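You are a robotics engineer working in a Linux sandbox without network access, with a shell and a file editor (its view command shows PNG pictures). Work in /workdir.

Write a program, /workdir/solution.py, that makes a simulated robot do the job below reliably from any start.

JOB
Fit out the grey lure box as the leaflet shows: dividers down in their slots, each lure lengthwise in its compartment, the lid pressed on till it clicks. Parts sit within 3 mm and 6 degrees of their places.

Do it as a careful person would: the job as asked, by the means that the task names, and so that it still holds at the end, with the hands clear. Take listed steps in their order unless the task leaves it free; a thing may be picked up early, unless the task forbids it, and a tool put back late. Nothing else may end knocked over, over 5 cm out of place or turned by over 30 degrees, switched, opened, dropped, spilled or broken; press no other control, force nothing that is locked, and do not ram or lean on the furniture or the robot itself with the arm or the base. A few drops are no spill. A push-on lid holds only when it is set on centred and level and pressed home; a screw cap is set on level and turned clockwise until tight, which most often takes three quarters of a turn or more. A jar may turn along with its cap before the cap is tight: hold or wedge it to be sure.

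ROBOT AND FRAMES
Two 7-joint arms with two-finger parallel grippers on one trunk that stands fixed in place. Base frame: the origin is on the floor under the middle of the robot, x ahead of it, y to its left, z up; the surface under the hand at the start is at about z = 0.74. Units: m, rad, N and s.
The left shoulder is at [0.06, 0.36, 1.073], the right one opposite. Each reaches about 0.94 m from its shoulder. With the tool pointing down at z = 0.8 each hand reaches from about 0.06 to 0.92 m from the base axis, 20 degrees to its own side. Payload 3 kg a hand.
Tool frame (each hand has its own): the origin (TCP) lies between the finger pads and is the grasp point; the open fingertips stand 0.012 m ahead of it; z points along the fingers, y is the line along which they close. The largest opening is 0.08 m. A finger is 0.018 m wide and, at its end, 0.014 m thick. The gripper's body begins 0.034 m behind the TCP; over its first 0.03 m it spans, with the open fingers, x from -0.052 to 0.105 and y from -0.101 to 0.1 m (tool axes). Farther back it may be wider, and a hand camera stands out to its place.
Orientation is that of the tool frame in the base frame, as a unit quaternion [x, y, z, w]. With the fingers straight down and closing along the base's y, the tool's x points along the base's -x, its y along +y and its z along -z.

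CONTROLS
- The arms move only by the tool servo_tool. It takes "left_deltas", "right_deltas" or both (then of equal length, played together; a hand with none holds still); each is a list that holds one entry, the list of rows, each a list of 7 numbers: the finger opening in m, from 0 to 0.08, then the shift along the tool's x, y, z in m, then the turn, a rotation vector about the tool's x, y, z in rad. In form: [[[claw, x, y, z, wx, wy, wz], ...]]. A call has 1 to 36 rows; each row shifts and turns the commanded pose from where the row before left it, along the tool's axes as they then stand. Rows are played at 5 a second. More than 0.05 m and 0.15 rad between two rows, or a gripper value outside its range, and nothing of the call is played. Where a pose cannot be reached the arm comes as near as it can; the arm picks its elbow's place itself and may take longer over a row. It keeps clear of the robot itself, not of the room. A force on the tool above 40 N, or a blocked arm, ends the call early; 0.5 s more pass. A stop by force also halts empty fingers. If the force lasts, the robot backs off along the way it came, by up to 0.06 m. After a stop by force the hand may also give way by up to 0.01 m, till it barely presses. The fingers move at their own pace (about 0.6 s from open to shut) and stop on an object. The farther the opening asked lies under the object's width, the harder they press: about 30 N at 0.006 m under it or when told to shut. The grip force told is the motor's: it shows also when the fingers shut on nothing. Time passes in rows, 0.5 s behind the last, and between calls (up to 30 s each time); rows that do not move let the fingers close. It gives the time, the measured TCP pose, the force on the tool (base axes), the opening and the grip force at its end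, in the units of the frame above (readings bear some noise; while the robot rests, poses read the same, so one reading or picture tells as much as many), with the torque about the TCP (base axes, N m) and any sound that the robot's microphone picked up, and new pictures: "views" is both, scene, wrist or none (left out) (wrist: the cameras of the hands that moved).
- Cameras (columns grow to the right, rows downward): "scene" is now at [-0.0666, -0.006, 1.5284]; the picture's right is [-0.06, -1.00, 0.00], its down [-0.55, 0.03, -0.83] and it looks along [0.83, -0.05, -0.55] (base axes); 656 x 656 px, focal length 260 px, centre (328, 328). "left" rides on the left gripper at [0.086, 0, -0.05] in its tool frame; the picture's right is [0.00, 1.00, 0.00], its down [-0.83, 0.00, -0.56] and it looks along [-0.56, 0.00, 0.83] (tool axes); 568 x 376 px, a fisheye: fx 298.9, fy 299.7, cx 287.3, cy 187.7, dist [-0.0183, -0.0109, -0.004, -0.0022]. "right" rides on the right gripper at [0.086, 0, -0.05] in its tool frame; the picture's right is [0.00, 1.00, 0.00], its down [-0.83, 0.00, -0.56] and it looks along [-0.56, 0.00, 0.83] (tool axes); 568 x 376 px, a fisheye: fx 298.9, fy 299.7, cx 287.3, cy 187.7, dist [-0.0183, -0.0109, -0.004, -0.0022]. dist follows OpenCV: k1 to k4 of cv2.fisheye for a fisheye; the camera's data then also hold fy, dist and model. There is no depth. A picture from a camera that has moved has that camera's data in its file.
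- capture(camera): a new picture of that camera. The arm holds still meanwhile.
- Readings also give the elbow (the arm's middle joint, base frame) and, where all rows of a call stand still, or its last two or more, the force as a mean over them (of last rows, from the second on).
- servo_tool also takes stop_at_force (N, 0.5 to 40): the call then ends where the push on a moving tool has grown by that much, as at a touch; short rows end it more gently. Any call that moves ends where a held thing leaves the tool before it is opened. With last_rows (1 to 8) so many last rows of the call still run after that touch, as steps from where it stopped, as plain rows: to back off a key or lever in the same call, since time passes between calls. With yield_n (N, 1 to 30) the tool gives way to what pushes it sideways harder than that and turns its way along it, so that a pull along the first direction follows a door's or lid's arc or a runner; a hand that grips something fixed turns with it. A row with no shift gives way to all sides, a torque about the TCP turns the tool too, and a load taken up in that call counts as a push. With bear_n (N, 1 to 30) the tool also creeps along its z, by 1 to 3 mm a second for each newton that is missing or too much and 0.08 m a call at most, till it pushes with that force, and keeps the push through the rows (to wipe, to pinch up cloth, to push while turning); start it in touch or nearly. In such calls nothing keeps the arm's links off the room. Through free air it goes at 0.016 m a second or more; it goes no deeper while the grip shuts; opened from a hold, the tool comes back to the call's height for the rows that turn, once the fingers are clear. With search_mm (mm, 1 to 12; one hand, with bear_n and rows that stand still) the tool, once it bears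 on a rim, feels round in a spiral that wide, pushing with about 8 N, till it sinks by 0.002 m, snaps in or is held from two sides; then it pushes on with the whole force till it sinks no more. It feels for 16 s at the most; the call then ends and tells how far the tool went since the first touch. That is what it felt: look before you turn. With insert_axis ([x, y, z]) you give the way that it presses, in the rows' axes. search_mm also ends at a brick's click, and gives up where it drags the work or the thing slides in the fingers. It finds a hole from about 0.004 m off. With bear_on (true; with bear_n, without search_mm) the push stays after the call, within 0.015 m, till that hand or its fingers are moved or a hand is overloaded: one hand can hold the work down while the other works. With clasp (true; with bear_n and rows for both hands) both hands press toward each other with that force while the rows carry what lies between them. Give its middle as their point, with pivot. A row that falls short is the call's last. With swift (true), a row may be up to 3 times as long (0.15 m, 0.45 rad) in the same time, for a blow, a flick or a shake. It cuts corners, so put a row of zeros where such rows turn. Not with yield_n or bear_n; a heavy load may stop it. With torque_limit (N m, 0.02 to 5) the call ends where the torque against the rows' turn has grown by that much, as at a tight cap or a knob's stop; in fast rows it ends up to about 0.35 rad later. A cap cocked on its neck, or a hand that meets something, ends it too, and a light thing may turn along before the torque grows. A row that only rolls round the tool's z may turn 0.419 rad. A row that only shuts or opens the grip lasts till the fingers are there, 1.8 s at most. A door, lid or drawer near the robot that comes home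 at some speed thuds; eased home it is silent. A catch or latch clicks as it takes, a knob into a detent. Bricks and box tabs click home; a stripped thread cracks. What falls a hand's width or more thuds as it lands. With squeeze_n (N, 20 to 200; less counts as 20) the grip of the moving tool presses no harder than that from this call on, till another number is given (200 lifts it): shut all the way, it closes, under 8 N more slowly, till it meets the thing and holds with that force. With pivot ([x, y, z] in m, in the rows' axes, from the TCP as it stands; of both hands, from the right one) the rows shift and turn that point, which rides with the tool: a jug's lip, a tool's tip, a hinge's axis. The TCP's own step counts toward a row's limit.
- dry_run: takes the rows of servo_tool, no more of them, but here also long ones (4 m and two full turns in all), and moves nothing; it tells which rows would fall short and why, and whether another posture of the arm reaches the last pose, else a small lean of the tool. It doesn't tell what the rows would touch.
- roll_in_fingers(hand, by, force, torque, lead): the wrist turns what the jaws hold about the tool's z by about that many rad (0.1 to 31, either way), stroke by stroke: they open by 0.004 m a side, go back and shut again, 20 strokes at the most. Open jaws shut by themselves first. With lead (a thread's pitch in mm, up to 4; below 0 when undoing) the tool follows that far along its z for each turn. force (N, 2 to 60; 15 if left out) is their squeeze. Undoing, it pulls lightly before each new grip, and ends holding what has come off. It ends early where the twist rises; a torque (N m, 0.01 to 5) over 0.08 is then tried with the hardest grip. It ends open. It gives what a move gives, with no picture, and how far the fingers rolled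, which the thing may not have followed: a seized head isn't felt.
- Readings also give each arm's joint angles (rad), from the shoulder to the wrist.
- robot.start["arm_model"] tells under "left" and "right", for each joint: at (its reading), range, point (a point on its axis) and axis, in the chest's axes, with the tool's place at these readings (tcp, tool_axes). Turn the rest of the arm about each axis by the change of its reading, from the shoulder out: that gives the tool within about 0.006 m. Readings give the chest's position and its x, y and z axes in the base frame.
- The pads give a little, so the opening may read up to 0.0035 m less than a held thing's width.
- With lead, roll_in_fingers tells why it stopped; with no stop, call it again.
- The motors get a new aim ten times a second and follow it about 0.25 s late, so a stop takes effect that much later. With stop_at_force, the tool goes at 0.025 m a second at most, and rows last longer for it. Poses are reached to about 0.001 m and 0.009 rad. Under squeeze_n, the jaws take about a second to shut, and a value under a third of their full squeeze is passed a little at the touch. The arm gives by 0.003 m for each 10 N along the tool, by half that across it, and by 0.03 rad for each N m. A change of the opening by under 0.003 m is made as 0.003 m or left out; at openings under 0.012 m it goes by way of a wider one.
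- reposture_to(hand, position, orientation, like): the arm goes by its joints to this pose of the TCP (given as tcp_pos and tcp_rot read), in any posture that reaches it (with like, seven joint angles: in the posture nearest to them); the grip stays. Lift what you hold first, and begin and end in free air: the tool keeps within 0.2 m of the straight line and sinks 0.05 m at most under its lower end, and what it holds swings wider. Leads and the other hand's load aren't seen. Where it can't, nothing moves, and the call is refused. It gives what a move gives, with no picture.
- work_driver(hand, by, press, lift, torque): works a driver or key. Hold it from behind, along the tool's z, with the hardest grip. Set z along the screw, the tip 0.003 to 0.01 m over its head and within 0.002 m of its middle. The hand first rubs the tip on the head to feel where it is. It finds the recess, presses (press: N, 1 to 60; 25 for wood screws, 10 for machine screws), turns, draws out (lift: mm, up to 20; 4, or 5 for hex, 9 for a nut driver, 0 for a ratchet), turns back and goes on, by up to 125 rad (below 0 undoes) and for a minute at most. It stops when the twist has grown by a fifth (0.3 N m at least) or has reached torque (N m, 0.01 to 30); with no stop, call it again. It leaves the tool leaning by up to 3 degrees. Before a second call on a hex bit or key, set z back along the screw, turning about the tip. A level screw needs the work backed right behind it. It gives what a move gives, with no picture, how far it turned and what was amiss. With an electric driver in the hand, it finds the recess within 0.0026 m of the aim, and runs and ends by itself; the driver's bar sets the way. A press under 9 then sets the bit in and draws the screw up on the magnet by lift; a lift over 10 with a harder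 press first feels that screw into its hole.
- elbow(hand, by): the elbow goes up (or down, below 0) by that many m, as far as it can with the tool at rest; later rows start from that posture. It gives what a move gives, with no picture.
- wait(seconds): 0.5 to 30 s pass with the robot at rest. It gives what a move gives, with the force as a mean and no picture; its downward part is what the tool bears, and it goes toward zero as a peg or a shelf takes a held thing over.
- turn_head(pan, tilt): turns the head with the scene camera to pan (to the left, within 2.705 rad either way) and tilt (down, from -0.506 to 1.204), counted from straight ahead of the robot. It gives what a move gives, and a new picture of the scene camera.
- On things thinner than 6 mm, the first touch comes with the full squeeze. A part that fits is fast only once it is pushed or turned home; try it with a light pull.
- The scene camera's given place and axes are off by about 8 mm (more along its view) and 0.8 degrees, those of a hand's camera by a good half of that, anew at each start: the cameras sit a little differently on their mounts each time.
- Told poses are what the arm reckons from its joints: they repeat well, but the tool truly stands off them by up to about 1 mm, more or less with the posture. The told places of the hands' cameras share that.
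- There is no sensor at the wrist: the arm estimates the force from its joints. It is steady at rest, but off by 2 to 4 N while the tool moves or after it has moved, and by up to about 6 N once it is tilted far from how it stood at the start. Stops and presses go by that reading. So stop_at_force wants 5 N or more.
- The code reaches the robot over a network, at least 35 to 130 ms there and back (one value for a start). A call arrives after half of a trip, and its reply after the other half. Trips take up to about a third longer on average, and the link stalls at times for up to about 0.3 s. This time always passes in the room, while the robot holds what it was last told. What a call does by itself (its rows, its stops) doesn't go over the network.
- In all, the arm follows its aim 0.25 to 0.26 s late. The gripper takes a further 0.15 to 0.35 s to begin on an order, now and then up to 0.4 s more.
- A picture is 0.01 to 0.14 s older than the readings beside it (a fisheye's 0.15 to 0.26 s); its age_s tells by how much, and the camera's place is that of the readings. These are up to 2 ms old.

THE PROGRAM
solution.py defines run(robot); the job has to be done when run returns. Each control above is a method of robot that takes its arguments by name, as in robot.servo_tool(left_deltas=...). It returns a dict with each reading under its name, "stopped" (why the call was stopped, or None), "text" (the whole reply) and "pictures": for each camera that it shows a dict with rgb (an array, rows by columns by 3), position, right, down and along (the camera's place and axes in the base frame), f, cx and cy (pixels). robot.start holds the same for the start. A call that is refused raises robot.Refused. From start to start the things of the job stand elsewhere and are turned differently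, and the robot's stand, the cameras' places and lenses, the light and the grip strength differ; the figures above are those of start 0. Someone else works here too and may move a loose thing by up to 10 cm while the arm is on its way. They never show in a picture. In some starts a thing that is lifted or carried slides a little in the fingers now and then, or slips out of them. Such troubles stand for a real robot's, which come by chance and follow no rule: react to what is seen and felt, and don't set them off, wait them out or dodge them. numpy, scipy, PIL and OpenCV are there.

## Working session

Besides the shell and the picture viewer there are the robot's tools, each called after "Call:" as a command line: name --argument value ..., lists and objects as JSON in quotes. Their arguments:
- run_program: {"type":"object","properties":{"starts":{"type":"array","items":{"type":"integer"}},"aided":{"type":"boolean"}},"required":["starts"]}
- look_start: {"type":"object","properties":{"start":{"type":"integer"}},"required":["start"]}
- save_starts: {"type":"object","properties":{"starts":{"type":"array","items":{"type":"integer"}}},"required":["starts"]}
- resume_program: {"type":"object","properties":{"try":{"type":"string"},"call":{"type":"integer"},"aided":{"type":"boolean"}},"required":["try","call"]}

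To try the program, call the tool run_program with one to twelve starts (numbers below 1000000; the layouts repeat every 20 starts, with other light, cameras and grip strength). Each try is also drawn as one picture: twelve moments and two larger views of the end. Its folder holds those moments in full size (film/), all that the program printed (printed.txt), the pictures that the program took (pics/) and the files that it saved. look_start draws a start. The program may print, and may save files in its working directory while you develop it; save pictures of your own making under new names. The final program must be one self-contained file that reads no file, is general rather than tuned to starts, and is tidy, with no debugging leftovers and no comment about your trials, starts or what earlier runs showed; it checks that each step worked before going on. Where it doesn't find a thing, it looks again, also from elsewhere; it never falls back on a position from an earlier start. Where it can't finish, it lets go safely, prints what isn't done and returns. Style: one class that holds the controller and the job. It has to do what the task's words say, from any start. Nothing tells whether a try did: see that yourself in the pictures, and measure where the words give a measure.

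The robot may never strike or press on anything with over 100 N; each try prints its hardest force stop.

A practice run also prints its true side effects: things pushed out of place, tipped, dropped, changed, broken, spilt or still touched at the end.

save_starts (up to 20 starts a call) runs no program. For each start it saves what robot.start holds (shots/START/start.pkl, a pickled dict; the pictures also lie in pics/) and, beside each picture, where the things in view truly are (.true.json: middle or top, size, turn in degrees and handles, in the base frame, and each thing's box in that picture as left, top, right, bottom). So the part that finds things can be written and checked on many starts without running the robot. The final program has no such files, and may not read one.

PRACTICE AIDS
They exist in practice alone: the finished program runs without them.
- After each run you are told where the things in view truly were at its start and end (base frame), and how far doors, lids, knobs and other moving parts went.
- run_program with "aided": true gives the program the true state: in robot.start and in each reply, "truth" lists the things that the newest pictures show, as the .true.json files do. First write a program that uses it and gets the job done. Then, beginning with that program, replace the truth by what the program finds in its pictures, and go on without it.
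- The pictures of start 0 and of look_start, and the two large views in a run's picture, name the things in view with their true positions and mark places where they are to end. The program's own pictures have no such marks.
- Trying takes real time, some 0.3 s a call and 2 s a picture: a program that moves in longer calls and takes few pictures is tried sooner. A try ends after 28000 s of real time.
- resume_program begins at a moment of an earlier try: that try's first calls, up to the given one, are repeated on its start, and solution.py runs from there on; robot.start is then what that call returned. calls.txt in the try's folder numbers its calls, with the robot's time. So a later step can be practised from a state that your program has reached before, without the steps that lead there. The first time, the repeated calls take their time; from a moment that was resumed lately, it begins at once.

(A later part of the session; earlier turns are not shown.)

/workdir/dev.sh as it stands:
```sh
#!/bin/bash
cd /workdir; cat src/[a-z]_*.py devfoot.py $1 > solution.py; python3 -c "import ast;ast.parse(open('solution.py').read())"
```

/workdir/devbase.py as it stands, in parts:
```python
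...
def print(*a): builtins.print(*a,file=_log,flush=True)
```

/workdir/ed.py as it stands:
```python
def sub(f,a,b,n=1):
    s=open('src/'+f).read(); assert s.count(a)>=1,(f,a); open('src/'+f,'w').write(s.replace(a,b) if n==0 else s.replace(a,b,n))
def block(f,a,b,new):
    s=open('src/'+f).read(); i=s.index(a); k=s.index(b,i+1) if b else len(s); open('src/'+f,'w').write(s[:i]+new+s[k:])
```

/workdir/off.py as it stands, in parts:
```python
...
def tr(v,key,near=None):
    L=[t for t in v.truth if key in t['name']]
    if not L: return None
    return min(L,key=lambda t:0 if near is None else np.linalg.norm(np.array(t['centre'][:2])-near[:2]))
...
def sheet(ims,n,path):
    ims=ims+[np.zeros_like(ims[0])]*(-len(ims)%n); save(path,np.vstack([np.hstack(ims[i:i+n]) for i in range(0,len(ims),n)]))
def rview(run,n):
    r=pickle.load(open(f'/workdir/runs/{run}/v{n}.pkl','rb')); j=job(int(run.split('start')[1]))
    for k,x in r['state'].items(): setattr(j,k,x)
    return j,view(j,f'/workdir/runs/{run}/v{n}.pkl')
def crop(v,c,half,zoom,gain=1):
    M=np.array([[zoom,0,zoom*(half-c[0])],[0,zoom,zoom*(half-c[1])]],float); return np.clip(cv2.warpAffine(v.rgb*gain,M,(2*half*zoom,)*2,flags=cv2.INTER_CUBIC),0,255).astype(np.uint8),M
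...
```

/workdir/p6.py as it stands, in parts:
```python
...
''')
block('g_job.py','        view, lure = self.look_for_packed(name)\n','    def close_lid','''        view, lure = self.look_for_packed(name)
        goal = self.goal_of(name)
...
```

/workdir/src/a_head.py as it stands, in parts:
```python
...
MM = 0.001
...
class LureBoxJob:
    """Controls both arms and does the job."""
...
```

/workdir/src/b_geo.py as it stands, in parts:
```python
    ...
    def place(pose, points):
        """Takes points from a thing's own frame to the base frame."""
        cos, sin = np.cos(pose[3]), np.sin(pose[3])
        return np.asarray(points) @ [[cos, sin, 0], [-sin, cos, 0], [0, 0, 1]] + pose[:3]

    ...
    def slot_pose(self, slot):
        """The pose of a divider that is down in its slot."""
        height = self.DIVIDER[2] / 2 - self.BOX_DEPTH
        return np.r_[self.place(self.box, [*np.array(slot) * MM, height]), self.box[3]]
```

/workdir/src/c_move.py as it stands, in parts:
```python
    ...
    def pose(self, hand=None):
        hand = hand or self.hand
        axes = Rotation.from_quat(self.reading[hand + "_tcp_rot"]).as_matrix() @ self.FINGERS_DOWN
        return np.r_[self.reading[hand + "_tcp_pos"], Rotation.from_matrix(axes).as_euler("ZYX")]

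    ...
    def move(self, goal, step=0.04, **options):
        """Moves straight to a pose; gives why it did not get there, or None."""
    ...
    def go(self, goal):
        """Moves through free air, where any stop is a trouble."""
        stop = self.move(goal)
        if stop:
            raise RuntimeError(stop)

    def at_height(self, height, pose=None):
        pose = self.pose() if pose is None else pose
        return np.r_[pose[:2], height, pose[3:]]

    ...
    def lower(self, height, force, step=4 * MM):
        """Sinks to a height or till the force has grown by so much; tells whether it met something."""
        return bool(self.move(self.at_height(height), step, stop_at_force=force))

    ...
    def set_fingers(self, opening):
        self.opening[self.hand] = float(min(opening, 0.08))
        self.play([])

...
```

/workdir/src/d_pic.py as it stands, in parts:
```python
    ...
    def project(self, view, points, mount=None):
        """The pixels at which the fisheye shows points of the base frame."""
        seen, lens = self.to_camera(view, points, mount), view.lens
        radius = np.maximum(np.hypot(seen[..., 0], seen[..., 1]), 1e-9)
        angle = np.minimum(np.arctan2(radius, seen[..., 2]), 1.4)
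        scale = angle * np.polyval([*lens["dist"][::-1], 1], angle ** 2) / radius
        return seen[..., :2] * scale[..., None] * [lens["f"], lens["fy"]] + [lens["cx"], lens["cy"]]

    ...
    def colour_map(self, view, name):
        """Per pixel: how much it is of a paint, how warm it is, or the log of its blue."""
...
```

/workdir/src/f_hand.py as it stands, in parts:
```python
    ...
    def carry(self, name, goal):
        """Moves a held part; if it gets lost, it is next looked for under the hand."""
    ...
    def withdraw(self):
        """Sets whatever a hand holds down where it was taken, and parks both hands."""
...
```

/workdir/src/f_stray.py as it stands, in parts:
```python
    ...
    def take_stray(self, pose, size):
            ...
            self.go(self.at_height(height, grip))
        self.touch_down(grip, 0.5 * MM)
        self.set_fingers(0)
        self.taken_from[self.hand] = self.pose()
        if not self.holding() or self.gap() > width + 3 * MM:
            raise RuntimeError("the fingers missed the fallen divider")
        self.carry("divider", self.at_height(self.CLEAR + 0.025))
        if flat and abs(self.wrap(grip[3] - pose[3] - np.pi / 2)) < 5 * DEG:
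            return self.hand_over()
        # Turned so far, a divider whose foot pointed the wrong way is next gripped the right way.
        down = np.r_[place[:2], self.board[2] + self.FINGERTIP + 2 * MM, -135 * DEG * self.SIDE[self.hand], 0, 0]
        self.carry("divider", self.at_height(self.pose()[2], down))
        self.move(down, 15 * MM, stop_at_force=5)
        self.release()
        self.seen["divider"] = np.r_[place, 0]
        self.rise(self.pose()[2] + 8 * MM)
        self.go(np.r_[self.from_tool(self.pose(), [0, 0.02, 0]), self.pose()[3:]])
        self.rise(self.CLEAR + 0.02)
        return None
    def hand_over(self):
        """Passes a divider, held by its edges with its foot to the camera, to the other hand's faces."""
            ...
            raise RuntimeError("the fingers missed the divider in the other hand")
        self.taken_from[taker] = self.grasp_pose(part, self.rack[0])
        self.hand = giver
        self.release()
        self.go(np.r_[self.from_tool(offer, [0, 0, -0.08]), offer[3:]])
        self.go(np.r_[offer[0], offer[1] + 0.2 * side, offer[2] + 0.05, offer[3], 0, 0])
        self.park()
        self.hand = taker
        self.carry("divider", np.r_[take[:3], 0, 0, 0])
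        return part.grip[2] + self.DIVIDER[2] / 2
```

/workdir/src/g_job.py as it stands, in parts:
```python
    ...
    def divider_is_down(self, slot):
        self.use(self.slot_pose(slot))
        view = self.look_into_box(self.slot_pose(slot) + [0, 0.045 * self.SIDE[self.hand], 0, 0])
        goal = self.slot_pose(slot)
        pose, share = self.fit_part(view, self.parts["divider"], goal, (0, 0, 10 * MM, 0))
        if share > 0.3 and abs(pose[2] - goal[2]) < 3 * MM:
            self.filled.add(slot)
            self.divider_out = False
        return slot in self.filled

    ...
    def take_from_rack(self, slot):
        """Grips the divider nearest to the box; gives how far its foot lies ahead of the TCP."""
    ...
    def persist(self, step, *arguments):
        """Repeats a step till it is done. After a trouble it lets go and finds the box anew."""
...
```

View /workdir/v/o.png

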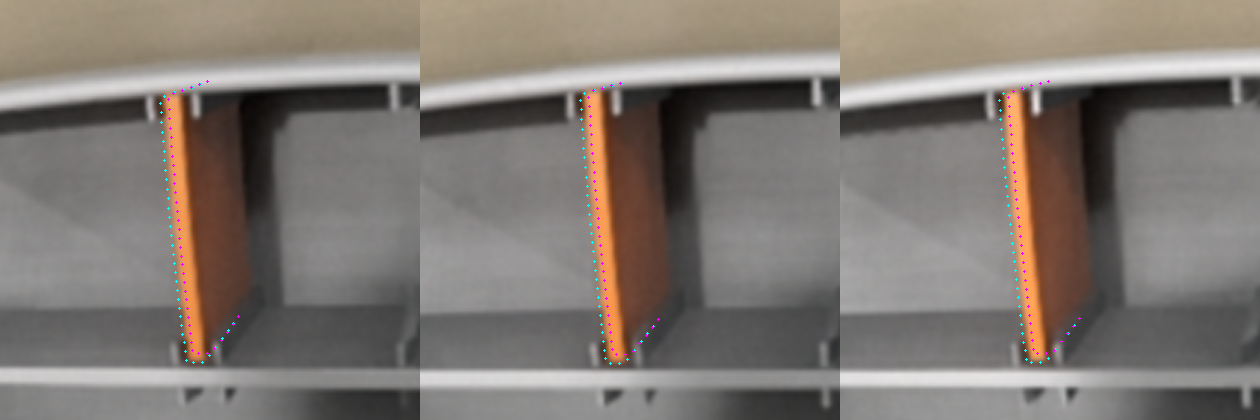

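```bash
cd /workdir && python3 - <<'E'
from ed import *
sub('g_job.py','if share > 0.3 and abs(pose[2] - goal[2]) < 3 * MM:','if share > 0.3 and -7 * MM < pose[2] - goal[2] < 3 * MM:')
sub('f_stray.py','''        self.carry("divider", np.r_[take[:3], 0, 0, 0])
        return part.grip[2] + self.DIVIDER[2] / 2
''','''        self.carry("divider", np.r_[take[:3], 0, 0, 0])

    def feel_depth(self):
        """Touches the held divider down on a wall of the box; gives how far ahead its foot lies."""
        wall = self.place(self.box, [-self.RIB_X, 0.07 * self.SIDE[self.hand], 0])
        self.carry("divider", np.r_[wall[:2], self.RIM + 0.04, self.box[3], 0, 0])
        if not self.lower(self.RIM + 15 * MM, 5, 1.5 * MM):
            raise RuntimeError("the divider's foot did not touch the box")
        return self.pose()[2] - self.RIM
''')
sub('f_stray.py','''            return self.hand_over()
''','''            self.hand_over()
            return self.feel_depth()
''')
E
cat > x5.py <<'E'

def run(robot):
    j=LureBoxJob(robot); j.persist(j.survey)
    rng=np.random.default_rng(int(j.mount['left'][0]*1e7)%100000)
    j.TRIES=6
    for k,slot in enumerate(j.SLOTS[:N_DROPS]):
        try:
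            depth=j.take_from_rack(slot); h=j.RIM+depth+0.01
            j.go(j.at_height(h)); a=j.pose(); b=np.r_[j.slot_pose(slot)[:2],h,0,0,0]
            u=rng.uniform(-0.1,1.1); p=a+(b-a)*np.clip(u,0,1); p[:2]+=rng.normal(size=2)*0.003
            if FIXED: p[:2]=j.box[:2]+FIXED
            j.move(p+np.r_[0,0,0,0,rng.normal(size=2)*TILT]); j.set_fingers(0.02); j.seen['divider']=np.r_[p[:3],0]
            print('drop',k,round(u,2),(p[:2]-j.box[:2])*1000)
        except RuntimeError as e: print('setup',e)
        j.troubled=True
        ok=j.persist(j.set_divider,slot); print('  ->',ok,j.reading['time_s'])
        if not ok: break
    j.withdraw()
N_DROPS=2; FIXED=None; TILT=0.12
E
./dev.sh x5.py
```

```text
(no output)
```

Call:
run_program --starts '[2,11,4,9]' --aided true

```text
start 2: the program ran to its end; ended at 314 s after 210 calls; force stops 0; side effects: none; picture: runs/035_start2/film.png
truly, at the start (base frame, m): orange divider middle [0.408, -0.165, 0.771], turned -90.0 degrees; orange divider middle [0.408, -0.207, 0.771], turned -90.0 degrees; orange divider middle [0.408, -0.249, 0.771], turned -90.0 degrees; orange divider middle [0.408, -0.291, 0.771], turned -90.0 degrees; green minnow lure middle [0.53, -0.195, 0.762], turned -75.0 degrees; blue minnow lure middle [0.605, 0.06, 0.762], turned -75.0 degrees; pink popper lure middle [0.475, -0.195, 0.763], turned -88.0 degrees; purple pencil lure middle [0.605, -0.07, 0.762], turned -75.0 degrees; red crankbait lure middle [0.475, -0.305, 0.763], turned -81.0 degrees; yellow crankbait lure middle [0.625, 0.17, 0.763], turned -81.0 degrees; black crankbait lure middle [0.585, -0.195, 0.763], turned -81.0 degrees; clear lid middle [0.466, 0.24, 0.767], turned -14.0 degrees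; lure box leaflet middle [0.819, 0.022, 0.873], turned -88.0 degrees; grey lure box middle [0.475, 0.0, 0.771], turned -90.0 degrees; lure packing board middle [0.52, 0.0, 0.753], turned -90.0 degrees
truly, at the end (base frame, m): orange divider middle [0.431, -0.032, 0.772], turned -90.0 degrees; orange divider middle [0.413, -0.113, 0.768], turned -89.0 degrees; orange divider middle [0.431, 0.037, 0.772], turned -90.0 degrees; orange divider middle [0.408, -0.291, 0.771], turned -90.0 degrees; green minnow lure middle [0.53, -0.195, 0.762], turned -76.0 degrees; blue minnow lure middle [0.605, 0.06, 0.762], turned -76.0 degrees; pink popper lure middle [0.475, -0.195, 0.763], turned -88.0 degrees; purple pencil lure middle [0.605, -0.07, 0.762], turned -75.0 degrees; red crankbait lure middle [0.475, -0.305, 0.763], turned -82.0 degrees; yellow crankbait lure middle [0.625, 0.17, 0.763], turned -81.0 degrees; black crankbait lure middle [0.585, -0.195, 0.763], turned -81.0 degrees; clear lid middle [0.466, 0.24, 0.767], turned -14.0 degrees
drop 0 0.53 [ -56.9 -113.9]
  -> True 66.1
drop 1 0.93 [-48.9  18.2]
Trouble: the fingers missed the fallen divider
Trouble: stopped in row 3 (right hand): the held thing left the tool; the commanded pose is now the measured one
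  -> True 306.9

start 11: the program ran to its end; ended at 197 s after 121 calls; force stops 0; side effects: none; picture: runs/035_start11/film.png
truly, at the start (base frame, m): orange divider middle [0.558, -0.065, 0.771], turned -90.0 degrees; orange divider middle [0.558, -0.107, 0.771], turned -90.0 degrees; orange divider middle [0.558, -0.149, 0.771], turned -90.0 degrees; orange divider middle [0.558, -0.191, 0.771], turned -90.0 degrees; green minnow lure middle [0.68, -0.095, 0.762], turned -71.0 degrees; blue minnow lure middle [0.755, 0.16, 0.762], turned -71.0 degrees; pink popper lure middle [0.625, -0.095, 0.763], turned -87.0 degrees; purple pencil lure middle [0.755, 0.03, 0.762], turned -70.0 degrees; red crankbait lure middle [0.625, -0.205, 0.763], turned -78.0 degrees; yellow crankbait lure middle [0.775, 0.27, 0.763], turned -78.0 degrees; black crankbait lure middle [0.735, -0.095, 0.763], turned -78.0 degrees; clear lid middle [0.555, 0.401, 0.765], turned -86.0 degrees; grey lure box middle [0.625, 0.1, 0.771], turned -90.0 degrees; lure packing board middle [0.67, 0.1, 0.753], turned -90.0 degrees
truly, at the end (base frame, m): orange divider middle [0.662, -0.232, 0.77], turned 112.0 degrees; orange divider middle [0.558, -0.107, 0.771], turned -90.0 degrees; orange divider middle [0.558, -0.149, 0.771], turned -90.0 degrees; orange divider middle [0.557, -0.189, 0.772], turned -90.0 degrees; green minnow lure middle [0.68, -0.095, 0.762], turned -68.0 degrees; blue minnow lure middle [0.755, 0.16, 0.762], turned -68.0 degrees; pink popper lure middle [0.625, -0.095, 0.763], turned -87.0 degrees; purple pencil lure middle [0.755, 0.03, 0.762], turned -67.0 degrees; red crankbait lure middle [0.625, -0.205, 0.763], turned 158.0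 degrees; yellow crankbait lure middle [0.775, 0.27, 0.763], turned -76.0 degrees; black crankbait lure middle [0.735, -0.095, 0.763], turned -76.0 degrees; clear lid middle [0.555, 0.401, 0.765], turned -86.0 degrees; grey lure box middle [0.576, -0.253, 0.786], turned 44.0 degrees
drop 0 0.47 [ -52.4 -101.9]
Trouble: the box is not where it was last seen
Trouble: the box is not in sight
Trouble: the box is not in sight
Trouble: the box is not in sight
  -> False 188.6

start 4: the program ran to its end; ended at 318 s after 207 calls; force stops 0; side effects: none; picture: runs/035_start4/film.png
truly, at the start (base frame, m): orange divider middle [0.508, -0.215, 0.771], turned -90.0 degrees; orange divider middle [0.508, -0.257, 0.771], turned -90.0 degrees; orange divider middle [0.508, -0.299, 0.771], turned -90.0 degrees; orange divider middle [0.508, -0.341, 0.771], turned -90.0 degrees; green minnow lure middle [0.63, -0.245, 0.762], turned -75.0 degrees; blue minnow lure middle [0.705, 0.01, 0.762], turned -75.0 degrees; pink popper lure middle [0.575, -0.245, 0.763], turned -88.0 degrees; purple pencil lure middle [0.705, -0.12, 0.762], turned -74.0 degrees; red crankbait lure middle [0.575, -0.355, 0.763], turned -80.0 degrees; yellow crankbait lure middle [0.725, 0.12, 0.763], turned -80.0 degrees; black crankbait lure middle [0.685, -0.245, 0.763], turned -80.0 degrees; clear lid middle [0.557, 0.187, 0.767], turned 91.0 degrees; grey lure box middle [0.575, -0.05, 0.771], turned -90.0 degrees; lure packing board middle [0.62, -0.05, 0.753], turned -90.0 degrees; lure box leaflet middle [0.918, -0.063, 0.873], turned -91.0 degrees
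truly, at the end (base frame, m): orange divider middle [0.646, -0.351, 0.755], turned 150.0 degrees; orange divider middle [0.645, -0.351, 0.758], turned 152.0 degrees; orange divider middle [0.508, -0.299, 0.771], turned -90.0 degrees; orange divider middle [0.508, -0.341, 0.771], turned -90.0 degrees; green minnow lure middle [0.63, -0.245, 0.762], turned -75.0 degrees; blue minnow lure middle [0.705, 0.01, 0.762], turned -75.0 degrees; pink popper lure middle [0.575, -0.245, 0.763], turned -88.0 degrees; purple pencil lure middle [0.705, -0.12, 0.762], turned -75.0 degrees; red crankbait lure middle [0.575, -0.355, 0.763], turned -81.0 degrees; yellow crankbait lure middle [0.725, 0.12, 0.763], turned -81.0 degrees; black crankbait lure middle [0.685, -0.245, 0.763], turned -81.0 degrees; clear lid middle [0.557, 0.187, 0.767], turned 91.0 degrees
drop 0 -0.07 [ -71.7 -164.9]
  -> True 84.6
drop 1 0.73 [-42.3 -33. ]
  -> False 310.4

start 9: the program ran to its end; ended at 302 s after 195 calls; force stops 0; side effects: none; picture: runs/035_start9/film.png
truly, at the start (base frame, m): orange divider middle [0.408, -0.165, 0.771], turned -90.0 degrees; orange divider middle [0.408, -0.207, 0.771], turned -90.0 degrees; orange divider middle [0.408, -0.249, 0.771], turned -90.0 degrees; orange divider middle [0.408, -0.291, 0.771], turned -90.0 degrees; green minnow lure middle [0.53, -0.195, 0.762], turned -75.0 degrees; blue minnow lure middle [0.605, 0.06, 0.762], turned -75.0 degrees; pink popper lure middle [0.475, -0.195, 0.763], turned -88.0 degrees; purple pencil lure middle [0.605, -0.07, 0.762], turned -74.0 degrees; red crankbait lure middle [0.475, -0.305, 0.763], turned -80.0 degrees; yellow crankbait lure middle [0.625, 0.17, 0.763],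 turned -80.0 degrees; black crankbait lure middle [0.585, -0.195, 0.763], turned -80.0 degrees; clear lid middle [0.455, 0.266, 0.767], turned 58.0 degrees; grey lure box middle [0.475, 0.0, 0.771], turned -90.0 degrees; lure packing board middle [0.52, 0.0, 0.753], turned -90.0 degrees; lure box leaflet middle [0.809, 0.055, 0.873], turned -97.0 degrees
truly, at the end (base frame, m): orange divider middle [0.429, -0.034, 0.772], turned 90.0 degrees; orange divider middle [0.429, 0.054, 0.759], turned -103.0 degrees; orange divider middle [0.429, 0.035, 0.775], turned -90.0 degrees; orange divider middle [0.408, -0.291, 0.771], turned -90.0 degrees; green minnow lure middle [0.53, -0.195, 0.762], turned -75.0 degrees; blue minnow lure middle [0.605, 0.06, 0.762], turned -75.0 degrees; pink popper lure middle [0.475, -0.195, 0.763], turned -88.0 degrees; purple pencil lure middle [0.605, -0.07, 0.762], turned -74.0 degrees; red crankbait lure middle [0.475, -0.305, 0.763], turned -80.0 degrees; yellow crankbait lure middle [0.625, 0.17, 0.763], turned -80.0 degrees; black crankbait lure middle [0.585, -0.195, 0.763], turned -80.0 degrees; clear lid middle [0.455, 0.266, 0.767], turned 58.0 degrees
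drop 0 0.02 [ -63.5 -160.4]
  -> True 166.3
drop 1 1.05 [-43.6  34.9]
Trouble: the divider slid in the fingers
Trouble: the divider slid in the fingers
  -> True 295.2
```

```bash
cd /workdir && for s in 11 2; do echo == $s; cut -c1-190 runs/035_start$s/log.txt | sed -n '9,$p' | grep -v -e see_box -e divider_is_down -e free_place -e 'lower (0.75' -e find_box | head -60; done
```

```text
== 11
> withdraw () t 30.5 left
> set_divider ((-44.5, -35.3)) t 40.4 left
 - stray_divider (v10, [ -52.  -103.5  754.     0. ]) = ([ -40.6 -103.9  757.   360. ], [41.2  4.8]) TRUE est-true [  4.4  -0.9 -34. ] rel.box [ -46. -102.] yaw -90.0 tilt 41 z [0.767, 0.816
 - stray_divider (v11, [ -40.6 -103.9  757.   360. ]) = ([ -41.2 -101.5  757.   180. ], [62.   5.6]) TRUE est-true [  3.8   1.5 -34. ] rel.box [ -46. -102.] yaw -90.0 tilt 41 z [0.767, 0.816
 - stray_divider (v12, [ -41.2 -101.5  757.   180. ]) = ([ -41.2 -103.2  757.   358.5], [62.4  5.6]) TRUE est-true [  3.8  -0.2 -34. ] rel.box [ -46. -102.] yaw -90.0 tilt 41 z [0.767, 0.816
 > take_stray ([ -41.2 -103.2  757.   358.5], [62.4  5.6]) t 49.1 left
< set_divider  = False 
> set_divider ((-44.5, -35.3)) t 65.0 right
 - stray_divider (v19, [ -42.5 -101.3  754.   358.5]) = ([ -45.9 -101.7  757.   360. ], [34.   5.6]) TRUE est-true [  0.4  -0.6 -34. ] rel.box [ -46. -102.] yaw -90.0 tilt 41 z [0.767, 0.816
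 - stray_divider (v20, [ -45.9 -101.7  757.   360. ]) = ([ -40.3 -101.5  757.   180. ], [61.6  5.2]) TRUE est-true [  6.   -0.4 -34. ] rel.box [ -46. -102.] yaw -90.0 tilt 41 z [0.767, 0.816
 - stray_divider (v21, [ -40.3 -101.5  757.   180. ]) = ([ -42.7 -101.9  757.   360. ], [61.6  5.6]) TRUE est-true [  3.6  -0.8 -34. ] rel.box [ -46. -102.] yaw -90.0 tilt 41 z [0.767, 0.816
 > take_stray ([ -42.7 -101.9  757.   360. ], [61.6  5.6]) t 73.2 right
  - edge_grip ([ -42.7 -101.9  757.   360. ], [61.6  5.6]) = ([ -42.7 -101.9  769.8    0.     0.     0. ], 0.005626) 
  - touch_down ([ -42.7 -101.9  769.8    0.     0.     0. ], 0.0005) = None at [ -41.9 -102.1  780.9   -0.1    0.1   -0.2]
< set_divider  = False 
> set_divider ((-44.5, -35.3)) t 97.4 right
! set_divider the box is not where it was last seen
> withdraw () t 102.0 right
> withdraw () t 129.8 right
> withdraw () t 159.2 right
> withdraw () t 188.6 right
== 2
> withdraw () t 31.4 left
> set_divider ((-44.5, -35.3)) t 42.1 left
 - stray_divider (v11, [ -56.7 -114.5  754.     0. ]) = None 
 - find (divider) = [ -67.2 -165.6  771.5   -1. ] 
 - pick_up (divider, [ -67.2 -165.6  771.5   -1. ]) = [ -66.6 -165.8  771.5   -0.4] gap 0.0020
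 - divider_foot (v14, 0.0265) = [-0.1 -0.2 26.5] TRUE est-true [-0.5 -0.4 -0.5] rel.box [-45. -35.] yaw -90.0 tilt 0 z [0.797, 0.826]
 - lower (0.7811, 6) = True at [-44.4 -35.1 784.3  -0.2  -0.2   0. ] F [-0.2, 0.0, 0.2] 
< set_divider  = True 
- find (divider) = [ -72.9 -247.1  771.5  179.7] 
- pick_up (divider, [ -72.9 -247.1  771.5  179.7]) = [ -66.8 -249.3  771.5  179.5] gap 0.0020
> withdraw () t 80.8 left
> set_divider ((-44.5, 35.3)) t 90.8 left
 - stray_divider (v21, [-48.6  18.4 754.    0. ]) = ([ -70.  -121.6  757.   180. ], [19.6 16.8]) TRUE est-true [ -8.8  -8.8 -11. ] rel.box [ -62. -113.] yaw -89.0 tilt 0 z [0.754, 0.783]
 - stray_divider (v22, [ -70.  -121.6  757.   180. ]) = ([-31.8  57.2 757.    0. ], [57.2 41.6]) TRUE est-true [ 14.4  35.  -34. ] rel.box [-47.  22.] yaw -77.0 tilt 44 z [0.767, 0.815]
 - stray_divider (v23, [-31.8  57.2 757.    0. ]) = ([-45.1   5.8 757.   13.4], [63.3  7.7]) TRUE est-true [  1.2 -16.3 -34. ] rel.box [-47.  22.] yaw -77.0 tilt 44 z [0.767, 0.815]
 > take_stray ([-45.1   5.8 757.   13.4], [63.3  7.7]) t 101.0 left
< set_divider  = False 
> set_divider ((-44.5, 35.3)) t 115.5 right
 - stray_divider (v30, [-45.2   5.2 754.   13.4]) = ([-38.9  27.5 757.  193.5], [48.9 10.8]) TRUE est-true [  7.4   5.9 -34. ] rel.box [-47.  22.] yaw -77.0 tilt 44 z [0.767, 0.815]
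 - stray_divider (v31, [-38.9  27.5 757.  193.5]) = ([ -80.6 -133.8  757.   280.1], [41.6 20.8]) TRUE est-true [-19.2 -20.3 -11. ] rel.box [ -62. -113.] yaw -89.0 tilt 0 z [0.754, 0.783]
 - stray_divider (v32, [ -80.6 -133.8  757.   280.1]) = ([-30.4  51.6 757.  360. ], [42.  28.4]) TRUE est-true [ 16.   30.1 -34. ] rel.box [-47.  22.] yaw -77.0 tilt 44 z [0.767, 0.815]
 > take_stray ([-30.4  51.6 757.  360. ], [42.  28.4]) t 124.3 right
  - edge_grip ([-30.4  51.6 757.  360. ], [42.  28.4]) = ([-39.4  51.6 771.5  -0.1   0.    0. ], 0.02847) 
  - touch_down ([-39.4  51.6 771.5  -0.1   0.    0. ], 0.0005) = None at [-38.6  50.7 782.9   0.1   0.   -0.1]
 ! take_stray the fingers missed the fallen divider
! set_divider the fingers missed the fallen divider
> withdraw () t 132.5 right
> set_divider ((-44.5, 35.3)) t 143.2 right
 - stray_divider (v35, [-30.7  52.4 754.  360. ]) = ([-43.2  17.7 757.  176.2], [35.  31.3]) TRUE est-true [  0.5  -0.6 -10. ] rel.box [-44.  18.] yaw -8.0 tilt 90 z [0.758, 0.776]
 - stray_divider (v36, [-43.2  17.7 757.  176.2]) = ([-44.2  19.8 757.  175.7], [39.5 34.5]) TRUE est-true [ -0.5   1.5 -10. ] rel.box [-44.  18.] yaw -8.0 tilt 90 z [0.758, 0.776]
 - stray_divider (v37, [-44.2  19.8 757.  175.7]) = ([-44.1  19.6 757.  176.9], [39.1 34.2]) TRUE est-true [ -0.4   1.2 -10. ] rel.box [-44.  18.] yaw -8.0 tilt 90 z [0.758, 0.776]
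 > take_stray ([-44.1  19.6 757.  176.9], [39.1 34.2]) t 151.8 right
  - edge_grip ([-44.1  19.6 757.  176.9], [39.1 34.2]) = ([-44.1  19.6 771.3  -0.2   0.    0. ], 0.03619) 
   - lower (0.7633, 6, 0.0015) = True at [-44.3  20.5 770.4  -0.3   0.1  -0. ] F [-1.7, 1.8, 0.5] 
  - touch_down ([-44.1  19.6 771.3  -0.2   0.    0. ], 0.0005) = None at [-44.4  20.5 770.4  -0.3   0.1  -0. ]
< set_divider  = False 
> set_divider ((-44.5, 35.3)) t 175.5 right
 - stray_divider (v39, [  57.7 -292.7  754.     0. ]) = ([  59.5 -295.1  757.   135. ], [39.3 28.6]) TRUE est-true [0.1 0.5 2. ] rel.box [  59. -296.] yaw -160.0 tilt 90 z [0.754, 0.757]
 - stray_divider (v40, [  59.5 -295.1  757.   135. ]) = ([  59.1 -295.7  757.   134.1], [39.7 29.1]) TRUE est-true [-0.3 -0.1  2. ] rel.box [  59. -296.] yaw -160.0 tilt 90 z [0.754, 0.757]
 - stray_divider (v41, [  59.1 -295.7  757.   134.1]) = ([  58.9 -295.5  757.   134.2], [39.8 29.2]) TRUE est-true [-0.5  0.1  2. ] rel.box [  59. -296.] yaw -160.0 tilt 90 z [0.754, 0.757]
 > take_stray ([  58.9 -295.5  757.   134.2], [39.8 29.2]) t 186.8 right
  - edge_grip ([  58.9 -295.5  757.   134.2], [39.8 29.2]) = ([  58.9 -295.5  766.    44.2    0.     0. ], 0.03983) 
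  - touch_down ([  58.9 -295.5  766.    44.2    0.     0. ], 0.0005) = None at [  59.3 -296.   766.4   44.3   -0.4   -0. ]
< set_divider  = False 
> set_divider ((-44.5, 35.3)) t 210.2 right
 - stray_divider (v43, [  57.6 -292.8  754.     0. ]) = ([  57.6 -292.2  757.   225. ], [39.3 28.6]) TRUE est-true [0.3 0.5 2. ] rel.box [  57. -293.] yaw -122.0 tilt 90 z [0.754, 0.757]
 - stray_divider (v44, [  57.6 -292.2  757.   225. ]) = ([  56.5 -292.5  757.   225. ], [39.9 28.8]) TRUE est-true [-0.8  0.2  2. ] rel.box [  57. -293.] yaw -122.0 tilt 90 z [0.754, 0.757]
 - stray_divider (v45, [  56.5 -292.5  757.   225. ]) = ([  57.  -292.8  757.   225. ], [39.9 28.8]) TRUE est-true [-0.3 -0.1  2. ] rel.box [  57. -293.] yaw -122.0 tilt 90 z [0.754, 0.757]
 > take_stray ([  57.  -292.8  757.   225. ], [39.9 28.8]) t 221.5 right
  - edge_grip ([  57.  -292.8  757.   225. ], [39.9 28.8]) = ([  57.  -292.8  766.   -45.     0.     0. ], 0.03988) 
  - touch_down ([  57.  -292.8  766.   -45.     0.     0. ], 0.0005) = None at [  56.8 -293.   766.4  -44.9    0.     0.1]
  * play stopped in row 3 (right hand): the held thing left the tool; the commanded pose is now the measured one ['heard: thud'] [  57.1 -293.2  840.6  -45.3   -0.2   -0.3] 0.0238
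 ! take_stray stopped in row 3 (right hand): the held thing left the tool; the commanded pose is now the measured one
! set_divider stopped in row 3 (right hand): the held thing left the tool; the commanded pose is now the measured one
> withdraw () t 233.7 right
> set_divider ((-44.5, 35.3)) t 242.5 right
 - stray_divider (v48, [  56.9 -292.5  754.   225. ]) = ([  54.4 -292.2  757.   225. ], [39.3 28.3]) TRUE est-true [-0.8  0.2  2. ] rel.box [  55. -293.] yaw -52.0 tilt 90 z [0.754, 0.757]
 - stray_divider (v49, [  54.4 -292.2  757.   225. ]) = ([  54.  -292.4  757.   225. ], [39.9 29.1]) TRUE est-true [-1.2  0.   2. ] rel.box [  55. -293.] yaw -52.0 tilt 90 z [0.754, 0.757]
 - stray_divider (v50, [  54.  -292.4  757.   225. ]) = ([  54.  -292.6  757.   224.4], [40.1 29. ]) TRUE est-true [-1.2 -0.2  2. ] rel.box [  55. -293.] yaw -52.0 tilt 90 z [0.754, 0.757]
 > take_stray ([  54.  -292.6  757.   224.4], [40.1 29. ]) t 252.1 right
```

```bash
cd /workdir && for s in 4 9; do echo == $s; cut -c1-190 runs/035_start$s/log.txt | sed -n '9,$p' | grep -v -e see_box -e divider_is_down -e free_place -e 'lower (0.75' -e find_box | head -75; done
```

```text
== 4
> withdraw () t 29.4 left
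> set_divider ((-44.5, -35.3)) t 40.8 left
 - stray_divider (v10, [ -71.3 -165.4  754.     0. ]) = ([ -68.1 -165.2  757.   180. ], [41.6  4.4]) TRUE est-true [  7.7  -0.1 -14. ] rel.box [ -76. -165.] yaw -89.0 tilt 0 z [0.757, 0.786]
 - stray_divider (v11, [ -68.1 -165.2  757.   180. ]) = ([ -61.3 -265.9  757.   180.7], [51.8 22.8]) TRUE est-true [  5.5 -16.8 -14. ] rel.box [ -67. -249.] yaw -90.0 tilt 0 z [0.757, 0.786]
 - stray_divider (v17, [ -61.5 -266.8  757.   180.7]) = None 
 - find (divider) = [ -75.7 -166.1  771.5  180.3] 
 - pick_up (divider, [ -75.7 -166.1  771.5  180.3]) = [ -76.4 -165.9  771.5  181.2] gap 0.0019
 - divider_foot (v20, 0.0257) = [ 0.6 -0.2 25.7] TRUE est-true [-0.5 -0.  -0.3] rel.box [-45. -34.] yaw -90.0 tilt 0 z [0.797, 0.826]
 - lower (0.7801, 6) = True at [-42.9 -35.2 783.9   0.1   0.1  -0.1] F [0.6, -0.6, 1.2] 
< set_divider  = True 
- find (divider) = [ -68.1 -205.9  771.5  179.6] 
- pick_up (divider, [ -68.1 -205.9  771.5  179.6]) = [ -67.  -207.3  771.5  179.1] gap 0.0019
> withdraw () t 96.3 right
> set_divider ((-44.5, 35.3)) t 106.5 right
 - stray_divider (v26, [-42.3 -31.7 754.    0. ]) = ([-32.6 -36.2 757.  210.7], [48.8 35.8]) TRUE est-true [ 11.1  -2.4 -15. ] rel.box [-44. -35.] yaw -90.0 tilt 0 z [0.758, 0.787]
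 - stray_divider (v27, [-32.6 -36.2 757.  210.7]) = ([-37.6 -34.9 757.  211.5], [54.3 39.6]) TRUE est-true [  6.2  -1.1 -15. ] rel.box [-44. -35.] yaw -90.0 tilt 0 z [0.758, 0.787]
 - stray_divider (v28, [-37.6 -34.9 757.  211.5]) = ([-35.5 -35.9 757.  211.6], [54.2 39.4]) TRUE est-true [  8.2  -2.1 -15. ] rel.box [-44. -35.] yaw -90.0 tilt 0 z [0.758, 0.787]
 > take_stray ([-35.5 -35.9 757.  211.6], [54.2 39.4]) t 115.5 right
  - edge_grip ([-35.5 -35.9 757.  211.6], [54.2 39.4]) = ([-39.5 -35.9 770.   -0.1   0.    0. ], 0.06199) 
   - lower (0.762, 6, 0.0015) = True at [-38.7 -35.5 770.   -0.2   0.    0.1] F [-1.1, -1.1, 0.1] 
  - touch_down ([-39.5 -35.9 770.   -0.1   0.    0. ], 0.0005) = None at [-38.7 -35.5 770.   -0.2   0.    0.1]
< set_divider  = False 
> set_divider ((-44.5, 35.3)) t 138.0 right
 - stray_divider (v30, [  61.4 -289.2  754.     0. ]) = ([  55.1 -301.7  757.   135. ], [39.3 28.3]) TRUE est-true [-0.3  1.3  2. ] rel.box [  54. -302.] yaw -160.0 tilt 90 z [0.754, 0.757]
 - stray_divider (v31, [  55.1 -301.7  757.   135. ]) = ([  54.2 -303.   757.   135. ], [39.6 28.6]) TRUE est-true [-1.2 -0.   2. ] rel.box [  54. -302.] yaw -160.0 tilt 90 z [0.754, 0.757]
 - stray_divider (v32, [  54.2 -303.   757.   135. ]) = ([  55.1 -302.9  757.   135. ], [39.6 29.1]) TRUE est-true [-0.3  0.1  2. ] rel.box [  54. -302.] yaw -160.0 tilt 90 z [0.754, 0.757]
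 > take_stray ([  55.1 -302.9  757.   135. ], [39.6 29.1]) t 148.9 right
  - edge_grip ([  55.1 -302.9  757.   135. ], [39.6 29.1]) = ([  55.1 -302.9  766.    45.     0.     0. ], 0.0396) 
  - touch_down ([  55.1 -302.9  766.    45.     0.     0. ], 0.0005) = None at [  55.2 -303.4  766.3   44.9    0.    -0.1]
< set_divider  = False 
> set_divider ((-44.5, 35.3)) t 171.5 right
 - stray_divider (v34, [  62.  -299.3  754.     0. ]) = ([ 123.2 -285.3  757.   151.2], [40.  28.6]) TRUE est-true [-0.7 -1.3  2. ] rel.box [ 122. -283.] yaw 28.0 tilt 90 z [0.754, 0.757]
 - stray_divider (v35, [ 123.2 -285.3  757.   151.2]) = ([ 123.  -284.2  757.   151.4], [40.  29.1]) TRUE est-true [-0.9 -0.1  2. ] rel.box [ 122. -283.] yaw 28.0 tilt 90 z [0.754, 0.757]
 - stray_divider (v36, [ 123.  -284.2  757.   151.4]) = ([ 123.  -284.6  757.   151.6], [39.9 29. ]) TRUE est-true [-0.9 -0.6  2. ] rel.box [ 122. -283.] yaw 28.0 tilt 90 z [0.754, 0.757]
 > take_stray ([ 123.  -284.6  757.   151.6], [39.9 29. ]) t 182.8 right
  - edge_grip ([ 123.  -284.6  757.   151.6], [39.9 29. ]) = ([ 123.  -284.6  766.    61.6    0.     0. ], 0.03991) 
  - touch_down ([ 123.  -284.6  766.    61.6    0.     0. ], 0.0005) = None at [ 123.5 -285.2  766.3   61.6    0.1    0.2]
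< set_divider  = False 
> set_divider ((-44.5, 35.3)) t 205.9 right
 - stray_divider (v38, [  91.1 -289.6  754.     0. ]) = ([  76.7 -295.6  757.    45. ], [66.8 42.4]) TRUE est-true [-13.4  -5.2   0. ] rel.box [  89. -289.] yaw -135.0 tilt 90 z [0.754, 0.76
 - stray_divider (v39, [  76.7 -295.6  757.    45. ]) = ([  75.2 -295.5  757.    45. ], [67. 43.]) TRUE est-true [14.1  4.9  2. ] rel.box [  60. -299.] yaw 12.0 tilt 90 z [0.754, 0.757]
 - stray_divider (v40, [  75.2 -295.5  757.    45. ]) = ([  75.4 -295.1  757.   225. ], [67.  42.7]) TRUE est-true [-14.7  -4.7   0. ] rel.box [  89. -289.] yaw -135.0 tilt 90 z [0.754, 0.76
 > take_stray ([  75.4 -295.1  757.   225. ], [67.  42.7]) t 216.6 right
  - edge_grip ([  75.4 -295.1  757.   225. ], [67.  42.7]) = ([  75.4 -295.1  766.   -45.     0.     0. ], 0.06703) 
  - touch_down ([  75.4 -295.1  766.   -45.     0.     0. ], 0.0005) = None at [  75.8 -295.2  766.2  -45.    -0.1   -0.1]
< set_divider  = False 
> set_divider ((-44.5, 35.3)) t 242.4 right
 - stray_divider (v42, [  71.1 -299.3  754.     0. ]) = ([  70.4 -298.7  757.   136.4], [47.3 40.6]) TRUE est-true [ 7.3 -5.6  0. ] rel.box [  62. -292.] yaw -44.0 tilt 98 z [0.754, 0.761]
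 - stray_divider (v43, [  70.4 -298.7  757.   136.4]) = ([  69.  -299.2  757.   315.6], [47.3 40.7]) TRUE est-true [ 5.9 -6.2  0. ] rel.box [  62. -292.] yaw -44.0 tilt 98 z [0.754, 0.761]
 - stray_divider (v44, [  69.  -299.2  757.   315.6]) = ([  69.6 -298.8  757.   136.8], [47.7 41.1]) TRUE est-true [ 6.6 -5.8  0. ] rel.box [  62. -292.] yaw -44.0 tilt 98 z [0.754, 0.761]
 > take_stray ([  69.6 -298.8  757.   136.8], [47.7 41.1]) t 253.2 right
  - edge_grip ([  69.6 -298.8  757.   136.8], [47.7 41.1]) = ([  69.6 -298.8  766.    46.8    0.     0. ], 0.04771) 
  - touch_down ([  69.6 -298.8  766.    46.8    0.     0. ], 0.0005) = None at [  69.8 -299.2  766.2   46.8   -0.     0.1]
< set_divider  = False 
> set_divider ((-44.5, 35.3)) t 276.3 right
 - stray_divider (v46, [  71.  -299.3  754.     0. ]) = ([  71.9 -298.6  757.   135. ], [39.9 29.4]) TRUE est-true [ 1.   0.5 -1. ] rel.box [  70. -298.] yaw -5.0 tilt 90 z [0.757, 0.759]
 - stray_divider (v47, [  71.9 -298.6  757.   135. ]) = ([  70.4 -299.3  757.   135. ], [40.7 29.7]) TRUE est-true [-0.5 -0.2 -1. ] rel.box [  70. -298.] yaw -5.0 tilt 90 z [0.757, 0.759]
 - stray_divider (v48, [  70.4 -299.3  757.   135. ]) = ([  70.6 -298.7  757.   135. ], [40.7 30. ]) TRUE est-true [-0.3  0.4 -1. ] rel.box [  70. -298.] yaw -5.0 tilt 90 z [0.757, 0.759]
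 > take_stray ([  70.6 -298.7  757.   135. ], [40.7 30. ]) t 287.4 right
  - edge_grip ([  70.6 -298.7  757.   135. ], [40.7 30. ]) = ([  70.6 -298.7  766.    45.     0.     0. ], 0.04073) 
  - touch_down ([  70.6 -298.7  766.    45.     0.     0. ], 0.0005) = None at [  70.9 -298.2  766.2   44.8   -0.2    0.2]
< set_divider  = False 
> withdraw () t 310.4 right
== 9
> withdraw () t 31.0 left
> set_divider ((-44.5, -35.3)) t 41.9 left
 - stray_divider (v10, [ -63.6 -160.9  754.     0. ]) = ([ -55.  -174.5  757.   180. ], [44.4 26.4]) TRUE est-true [ 4.8  0.2 -9. ] rel.box [ -59. -174.] yaw 90.0 tilt 124 z [0.757, 0.776]
 - stray_divider (v11, [ -55.  -174.5  757.   180. ]) = ([ -56.8 -173.3  757.   360. ], [45.2 28. ]) TRUE est-true [ 3.   1.4 -9. ] rel.box [ -59. -174.] yaw 90.0 tilt 124 z [0.757, 0.776]
 - stray_divider (v12, [ -56.8 -173.3  757.   360. ]) = ([ -57.  -173.7  757.     0. ], [45.2 28. ]) TRUE est-true [ 2.8  1.  -9. ] rel.box [ -59. -174.] yaw 90.0 tilt 124 z [0.757, 0.776]
 > take_stray ([ -57.  -173.7  757.     0. ], [45.2 28. ]) t 51.3 left
< set_divider  = False 
> set_divider ((-44.5, -35.3)) t 67.2 right
 - stray_divider (v19, [ -56.6 -173.6  754.     0. ]) = ([ -57.  -173.8  757.   180. ], [46.4 28.4]) TRUE est-true [ 2.4  0.8 -9. ] rel.box [ -59. -174.] yaw 90.0 tilt 124 z [0.757, 0.776]
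 - stray_divider (v20, [ -57.  -173.8  757.   180. ]) = ([ -57.8 -173.6  757.   360. ], [45.6 28.4]) TRUE est-true [ 1.6  1.  -9. ] rel.box [ -59. -174.] yaw 90.0 tilt 124 z [0.757, 0.776]
 - stray_divider (v21, [ -57.8 -173.6  757.   360. ]) = ([ -57.6 -173.4  757.   360. ], [45.2 28.4]) TRUE est-true [ 1.8  1.2 -9. ] rel.box [ -59. -174.] yaw 90.0 tilt 124 z [0.757, 0.776]
 > take_stray ([ -57.6 -173.4  757.   360. ], [45.2 28.4]) t 76.0 right
  - edge_grip ([ -57.6 -173.4  757.   360. ], [45.2 28.4]) = ([ -57.6 -183.5  772.    90.4    0.     0. ], 0.04542) 
   - lower (0.764, 6, 0.0015) = True at [ -57.6 -183.7  769.4   90.6   -0.     0.3] F [-0.7, -0.7, 0.7] 
  - touch_down ([ -57.6 -183.5  772.    90.4    0.     0. ], 0.0005) = None at [ -57.6 -183.7  769.4   90.6   -0.     0.3]
< set_divider  = False 
> set_divider ((-44.5, -35.3)) t 99.9 right
 - stray_divider (v23, [  59.8 -289.6  754.     0. ]) = ([  52.1 -282.3  757.   223.3], [39.6 28.6]) TRUE est-true [ 0.2 -1.1  2. ] rel.box [  52. -281.] yaw 53.0 tilt 90 z [0.754, 0.757]
 - stray_divider (v24, [  52.1 -282.3  757.   223.3]) = ([  51.4 -281.8  757.   223.2], [40.1 29.1]) TRUE est-true [-0.5 -0.6  2. ] rel.box [  52. -281.] yaw 53.0 tilt 90 z [0.754, 0.757]
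 - stray_divider (v25, [  51.4 -281.8  757.   223.2]) = ([  51.8 -281.5  757.   223.2], [40.  29.1]) TRUE est-true [-0.1 -0.3  2. ] rel.box [  52. -281.] yaw 53.0 tilt 90 z [0.754, 0.757]
 > take_stray ([  51.8 -281.5  757.   223.2], [40.  29.1]) t 111.0 right
  - edge_grip ([  51.8 -281.5  757.   223.2], [40.  29.1]) = ([  51.8 -281.5  766.   -46.8    0.     0. ], 0.04004) 
  - touch_down ([  51.8 -281.5  766.   -46.8    0.     0. ], 0.0005) = None at [  52.4 -281.1  766.3  -46.7    0.    -0.3]
  > hand_over () t 123.6 right
  - lower (0.803, 5, 0.0015) = True at [-21.2  70.8 819.2  -0.1  -0.3   0. ] F [-0.6, -1.4, 1.0] 
 < take_stray  = 0.0312 
 - divider_foot (v26, 0.0312) = [ 0.7 -0.2 31.2] TRUE est-true [0.1 0.1 0.9] rel.box [-45. -35.] yaw 90.0 tilt 1 z [0.798, 0.827]
 - lower (0.7867, 6) = True at [-43.5 -35.5 790.1   0.5   0.3  -0.2] F [0.5, -0.7, 1.9] 
< set_divider  = True 
- find (divider) = [ -66.  -208.7  771.5  180.6] 
- pick_up (divider, [ -66.  -208.7  771.5  180.6]) = [ -65.2 -208.3  771.5  179.6] gap 0.0018
> withdraw () t 179.2 left
> set_divider ((-44.5, 35.3)) t 189.4 left
 - stray_divider (v32, [-44.3  35.6 754.    0. ]) = None 
 - find (divider) = [ -67.  -250.6  771.5    0.1] 
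 - pick_up (divider, [ -67.  -250.6  771.5    0.1]) = [ -66.  -249.6  771.5   -0.6] gap 0.0018
 - divider_foot (v35, 0.0261) = [ 7.1 -0.6 26.1] TRUE est-true [-6.1 -0.4 -0.5] rel.box [-45.  36.] yaw -90.0 tilt 0 z [0.799, 0.828]
! set_divider the divider slid in the fingers
> withdraw () t 207.6 left
 - lower (0.7831, 8) = False at [ -63.8 -249.8  783.1   -0.3   -0.    -0.3] F [0.5, 1.0, 3.8] 
> set_divider ((-44.5, 35.3)) t 228.2 left
 - stray_divider (v38, [ -66.6 -250.4  754.     0.1]) = ([ -58.  -249.4  757.     0. ], [42.  6.]) TRUE est-true [  8.1  -0.3 -14. ] rel.box [ -65. -249.] yaw -91.0 tilt 0 z [0.757, 0.786]
 - stray_divider (v39, [ -58.  -249.4  757.     0. ]) = None 
 - find (divider) = [ -65.6 -250.4  771.5  179.8] 
 - pick_up (divider, [ -65.6 -250.4  771.5  179.8]) = [ -64.5 -249.7  771.5  179.2] gap 0.0018
 - divider_foot (v42, 0.0254) = [ 8.7  0.7 25.4] TRUE est-true [-6.8  1.1  0.1] rel.box [-47.  35.] yaw -90.0 tilt 1 z [0.798, 0.827]
! set_divider the divider slid in the fingers
> withdraw () t 249.0 left
 - lower (0.7824, 8) = True at [ -61.9 -249.4  791.2   -1.     0.2    0.2] F [-0.1, 0.2, 2.1] 
> set_divider ((-44.5, 35.3)) t 269.8 left
 - stray_divider (v45, [ -65.7 -250.9  754.   179.8]) = None 
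 - find (divider) = [ -65.3 -250.4  771.5    0.7] 
 - pick_up (divider, [ -65.3 -250.4  771.5    0.7]) = [ -64.5 -249.7  771.5   -0.2] gap 0.0018
 - divider_foot (v48, 0.0261) = [ 0.3  0.9 26.1] TRUE est-true [ 1.9  1.3 -0.1] rel.box [-45.  34.] yaw -90.0 tilt 0 z [0.797, 0.826]
 - lower (0.7813, 6) = True at [-43.6  34.3 786.4  -0.1   0.1  -0.3] F [-0.6, 0.1, 1.7] 
< set_divider  = True 
> withdraw () t 295.2 left
```

```bash
cd /workdir && for f in runs/0[12]*/log.txt runs/03[01]*/log.txt; do grep -n -B4 'left the tool' $f | grep -e pick_up -e 'play' | sed -e 's/stopped in row/row/' -e 's/; the commanded.*one//' | cut -c1-170 | sed "s|^|$(echo $f | cut -d/ -f2) |"; done | tail -50; echo; grep -c 'pick_up (divider' runs/0[12]*/log.txt runs/03[01]*/log.txt | awk -F: '{s+=$2; if($2>0)n++} END{print s,n}'
```

```text
020_start0 87: * play row 8 (right hand): the held thing left the tool [] [  47.3 -221.3  818.5   89.    -0.5    0.2] 0.0
020_start0 93- - pick_up (pink, [  48.5 -199.8  763.5  -86.5]) = [  46.8 -199.9  763.5  -90.2] gap 0.0203
020_start0 95: * play row 9 (right hand): the held thing left the tool [] [ 91.  143.  814.6  90.4   0.5  -0.2] 0.0
025_start5 59- - pick_up (purple, [130.8 -69.6 762.5 -89.8]) = [130.1 -70.  762.5 -89.8] gap 0.0186
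025_start5 61: * play row 4 (left hand): the held thing left the tool [] [ 111.3 -166.4  815.1  -89.7    0.1    0.1] 0.0
025_start5 114- - pick_up (pink, [   0.7 -194.9  763.5  -89.6]) = [   0.2 -195.4  763.5  -89.4] gap 0.0205
025_start5 116: * play row 3 (left hand): the held thing left the tool [] [   0.2 -205.1  814.6  -89.     0.2   -0.1] 0.0
026_start11 127- - pick_up (purple, [128.6 -70.7 762.5 -88.5]) = [128.5 -71.1 762.5 -88.4] gap 0.0185
026_start11 129: * play row 4 (left hand): the held thing left the tool [] [ 108.1 -167.7  815.3  -89.8    0.1   -0.1] 0.0
026_start11 145- - pick_up (blue, [132.8  59.8 762.  -90.1]) = [132.9  59.  762.  -90.2] gap 0.0201
026_start11 147: * play row 3 (left hand): the held thing left the tool [] [113.6 -47.4 815.8 -89.8  -0.2   0.1] 0.0
026_start9 81- - pick_up (purple, [127.7 -71.3 762.5 -88.5]) = [126.7 -71.8 762.5 -88.3] gap 0.0182
026_start9 83: * play row 4 (left hand): the held thing left the tool [] [ 110.  -168.3  813.8  -89.5    0.4    0.2] 0.0
029_start11 23- - pick_up (divider, [ -66.8 -206.5  771.5   -1.4]) = [ -66.1 -208.3  771.5   -1.4] gap 0.0020
029_start11 24: * play row 3 (left hand): the held thing left the tool [] [ -57.5 -111.9  822.5   -1.1    0.     0. ] 0.0
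029_start15 109- - pick_up (red, [   3.5 -303.3  763.   -90.5]) = [   2.1 -300.9  763.   -91.5] gap 0.0235
029_start15 111: * play row 3 (right hand): the held thing left the tool [] [   1.9 -306.7  815.1   88.5    0.     0. ] 0.0
029_start2 24- - pick_up (divider, [ -73.3 -247.2  771.5  179.7]) = [ -66.2 -249.4  771.5  179.4] gap 0.0020
029_start2 25: * play row 3 (left hand): the held thing left the tool [] [ -66.5 -249.7  824.7   -0.8   -0.1   -0.3] 0.0

95 23grep: runs/03[01]*/log.txt: No such file or directory
grep: runs/03[01]*/log.txt: No such file or directory
```

```bash
cd /workdir && cat > t1.py <<'E'
from off import *
ims=[];ms=[]
for run,n,near in (('035_start9',32,(0.43,0.05)),('035_start2',11,(0.41,-0.11)),('035_start4',26,(0.53,-0.08)),('035_start11',11,(0.58,0.0))):
    j,v=rview(run,n); t=tr(v,'orange',np.array(near)); print(t['centre'],t['tilt'])
    c=j.project(v,np.array([t['centre']]))[0]; im,M=crop(v,c,52,3); ims.append(im)
    m=j.colour_map(v,'orange'); ms.append(np.dstack([cv2.warpAffine(m*255,M,im.shape[:2]).astype(np.uint8)]*3))
    px=v.rgb[int(c[1]),int(c[0])]; print(px,cv2.cvtColor(px[None,None],cv2.COLOR_RGB2HSV))
sheet(ims+ms,4,'v/o.png')
E
python3 t1.py
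```

```text
[0.427, 0.035, 0.778] 90
[240.3  141.15  78.16] [[[ 23.31   0.67 240.3 ]]]
[0.413, -0.113, 0.768] 0
[233.05 145.21  82.76] [[[ 24.93   0.64 233.05]]]
[0.531, -0.085, 0.772] 0
[208.53 103.37  32.02] [[[ 24.25   0.85 208.53]]]
[0.579, -0.002, 0.791] 41
[112.13  71.2   47.4 ] [[[ 22.06   0.58 112.13]]]
```

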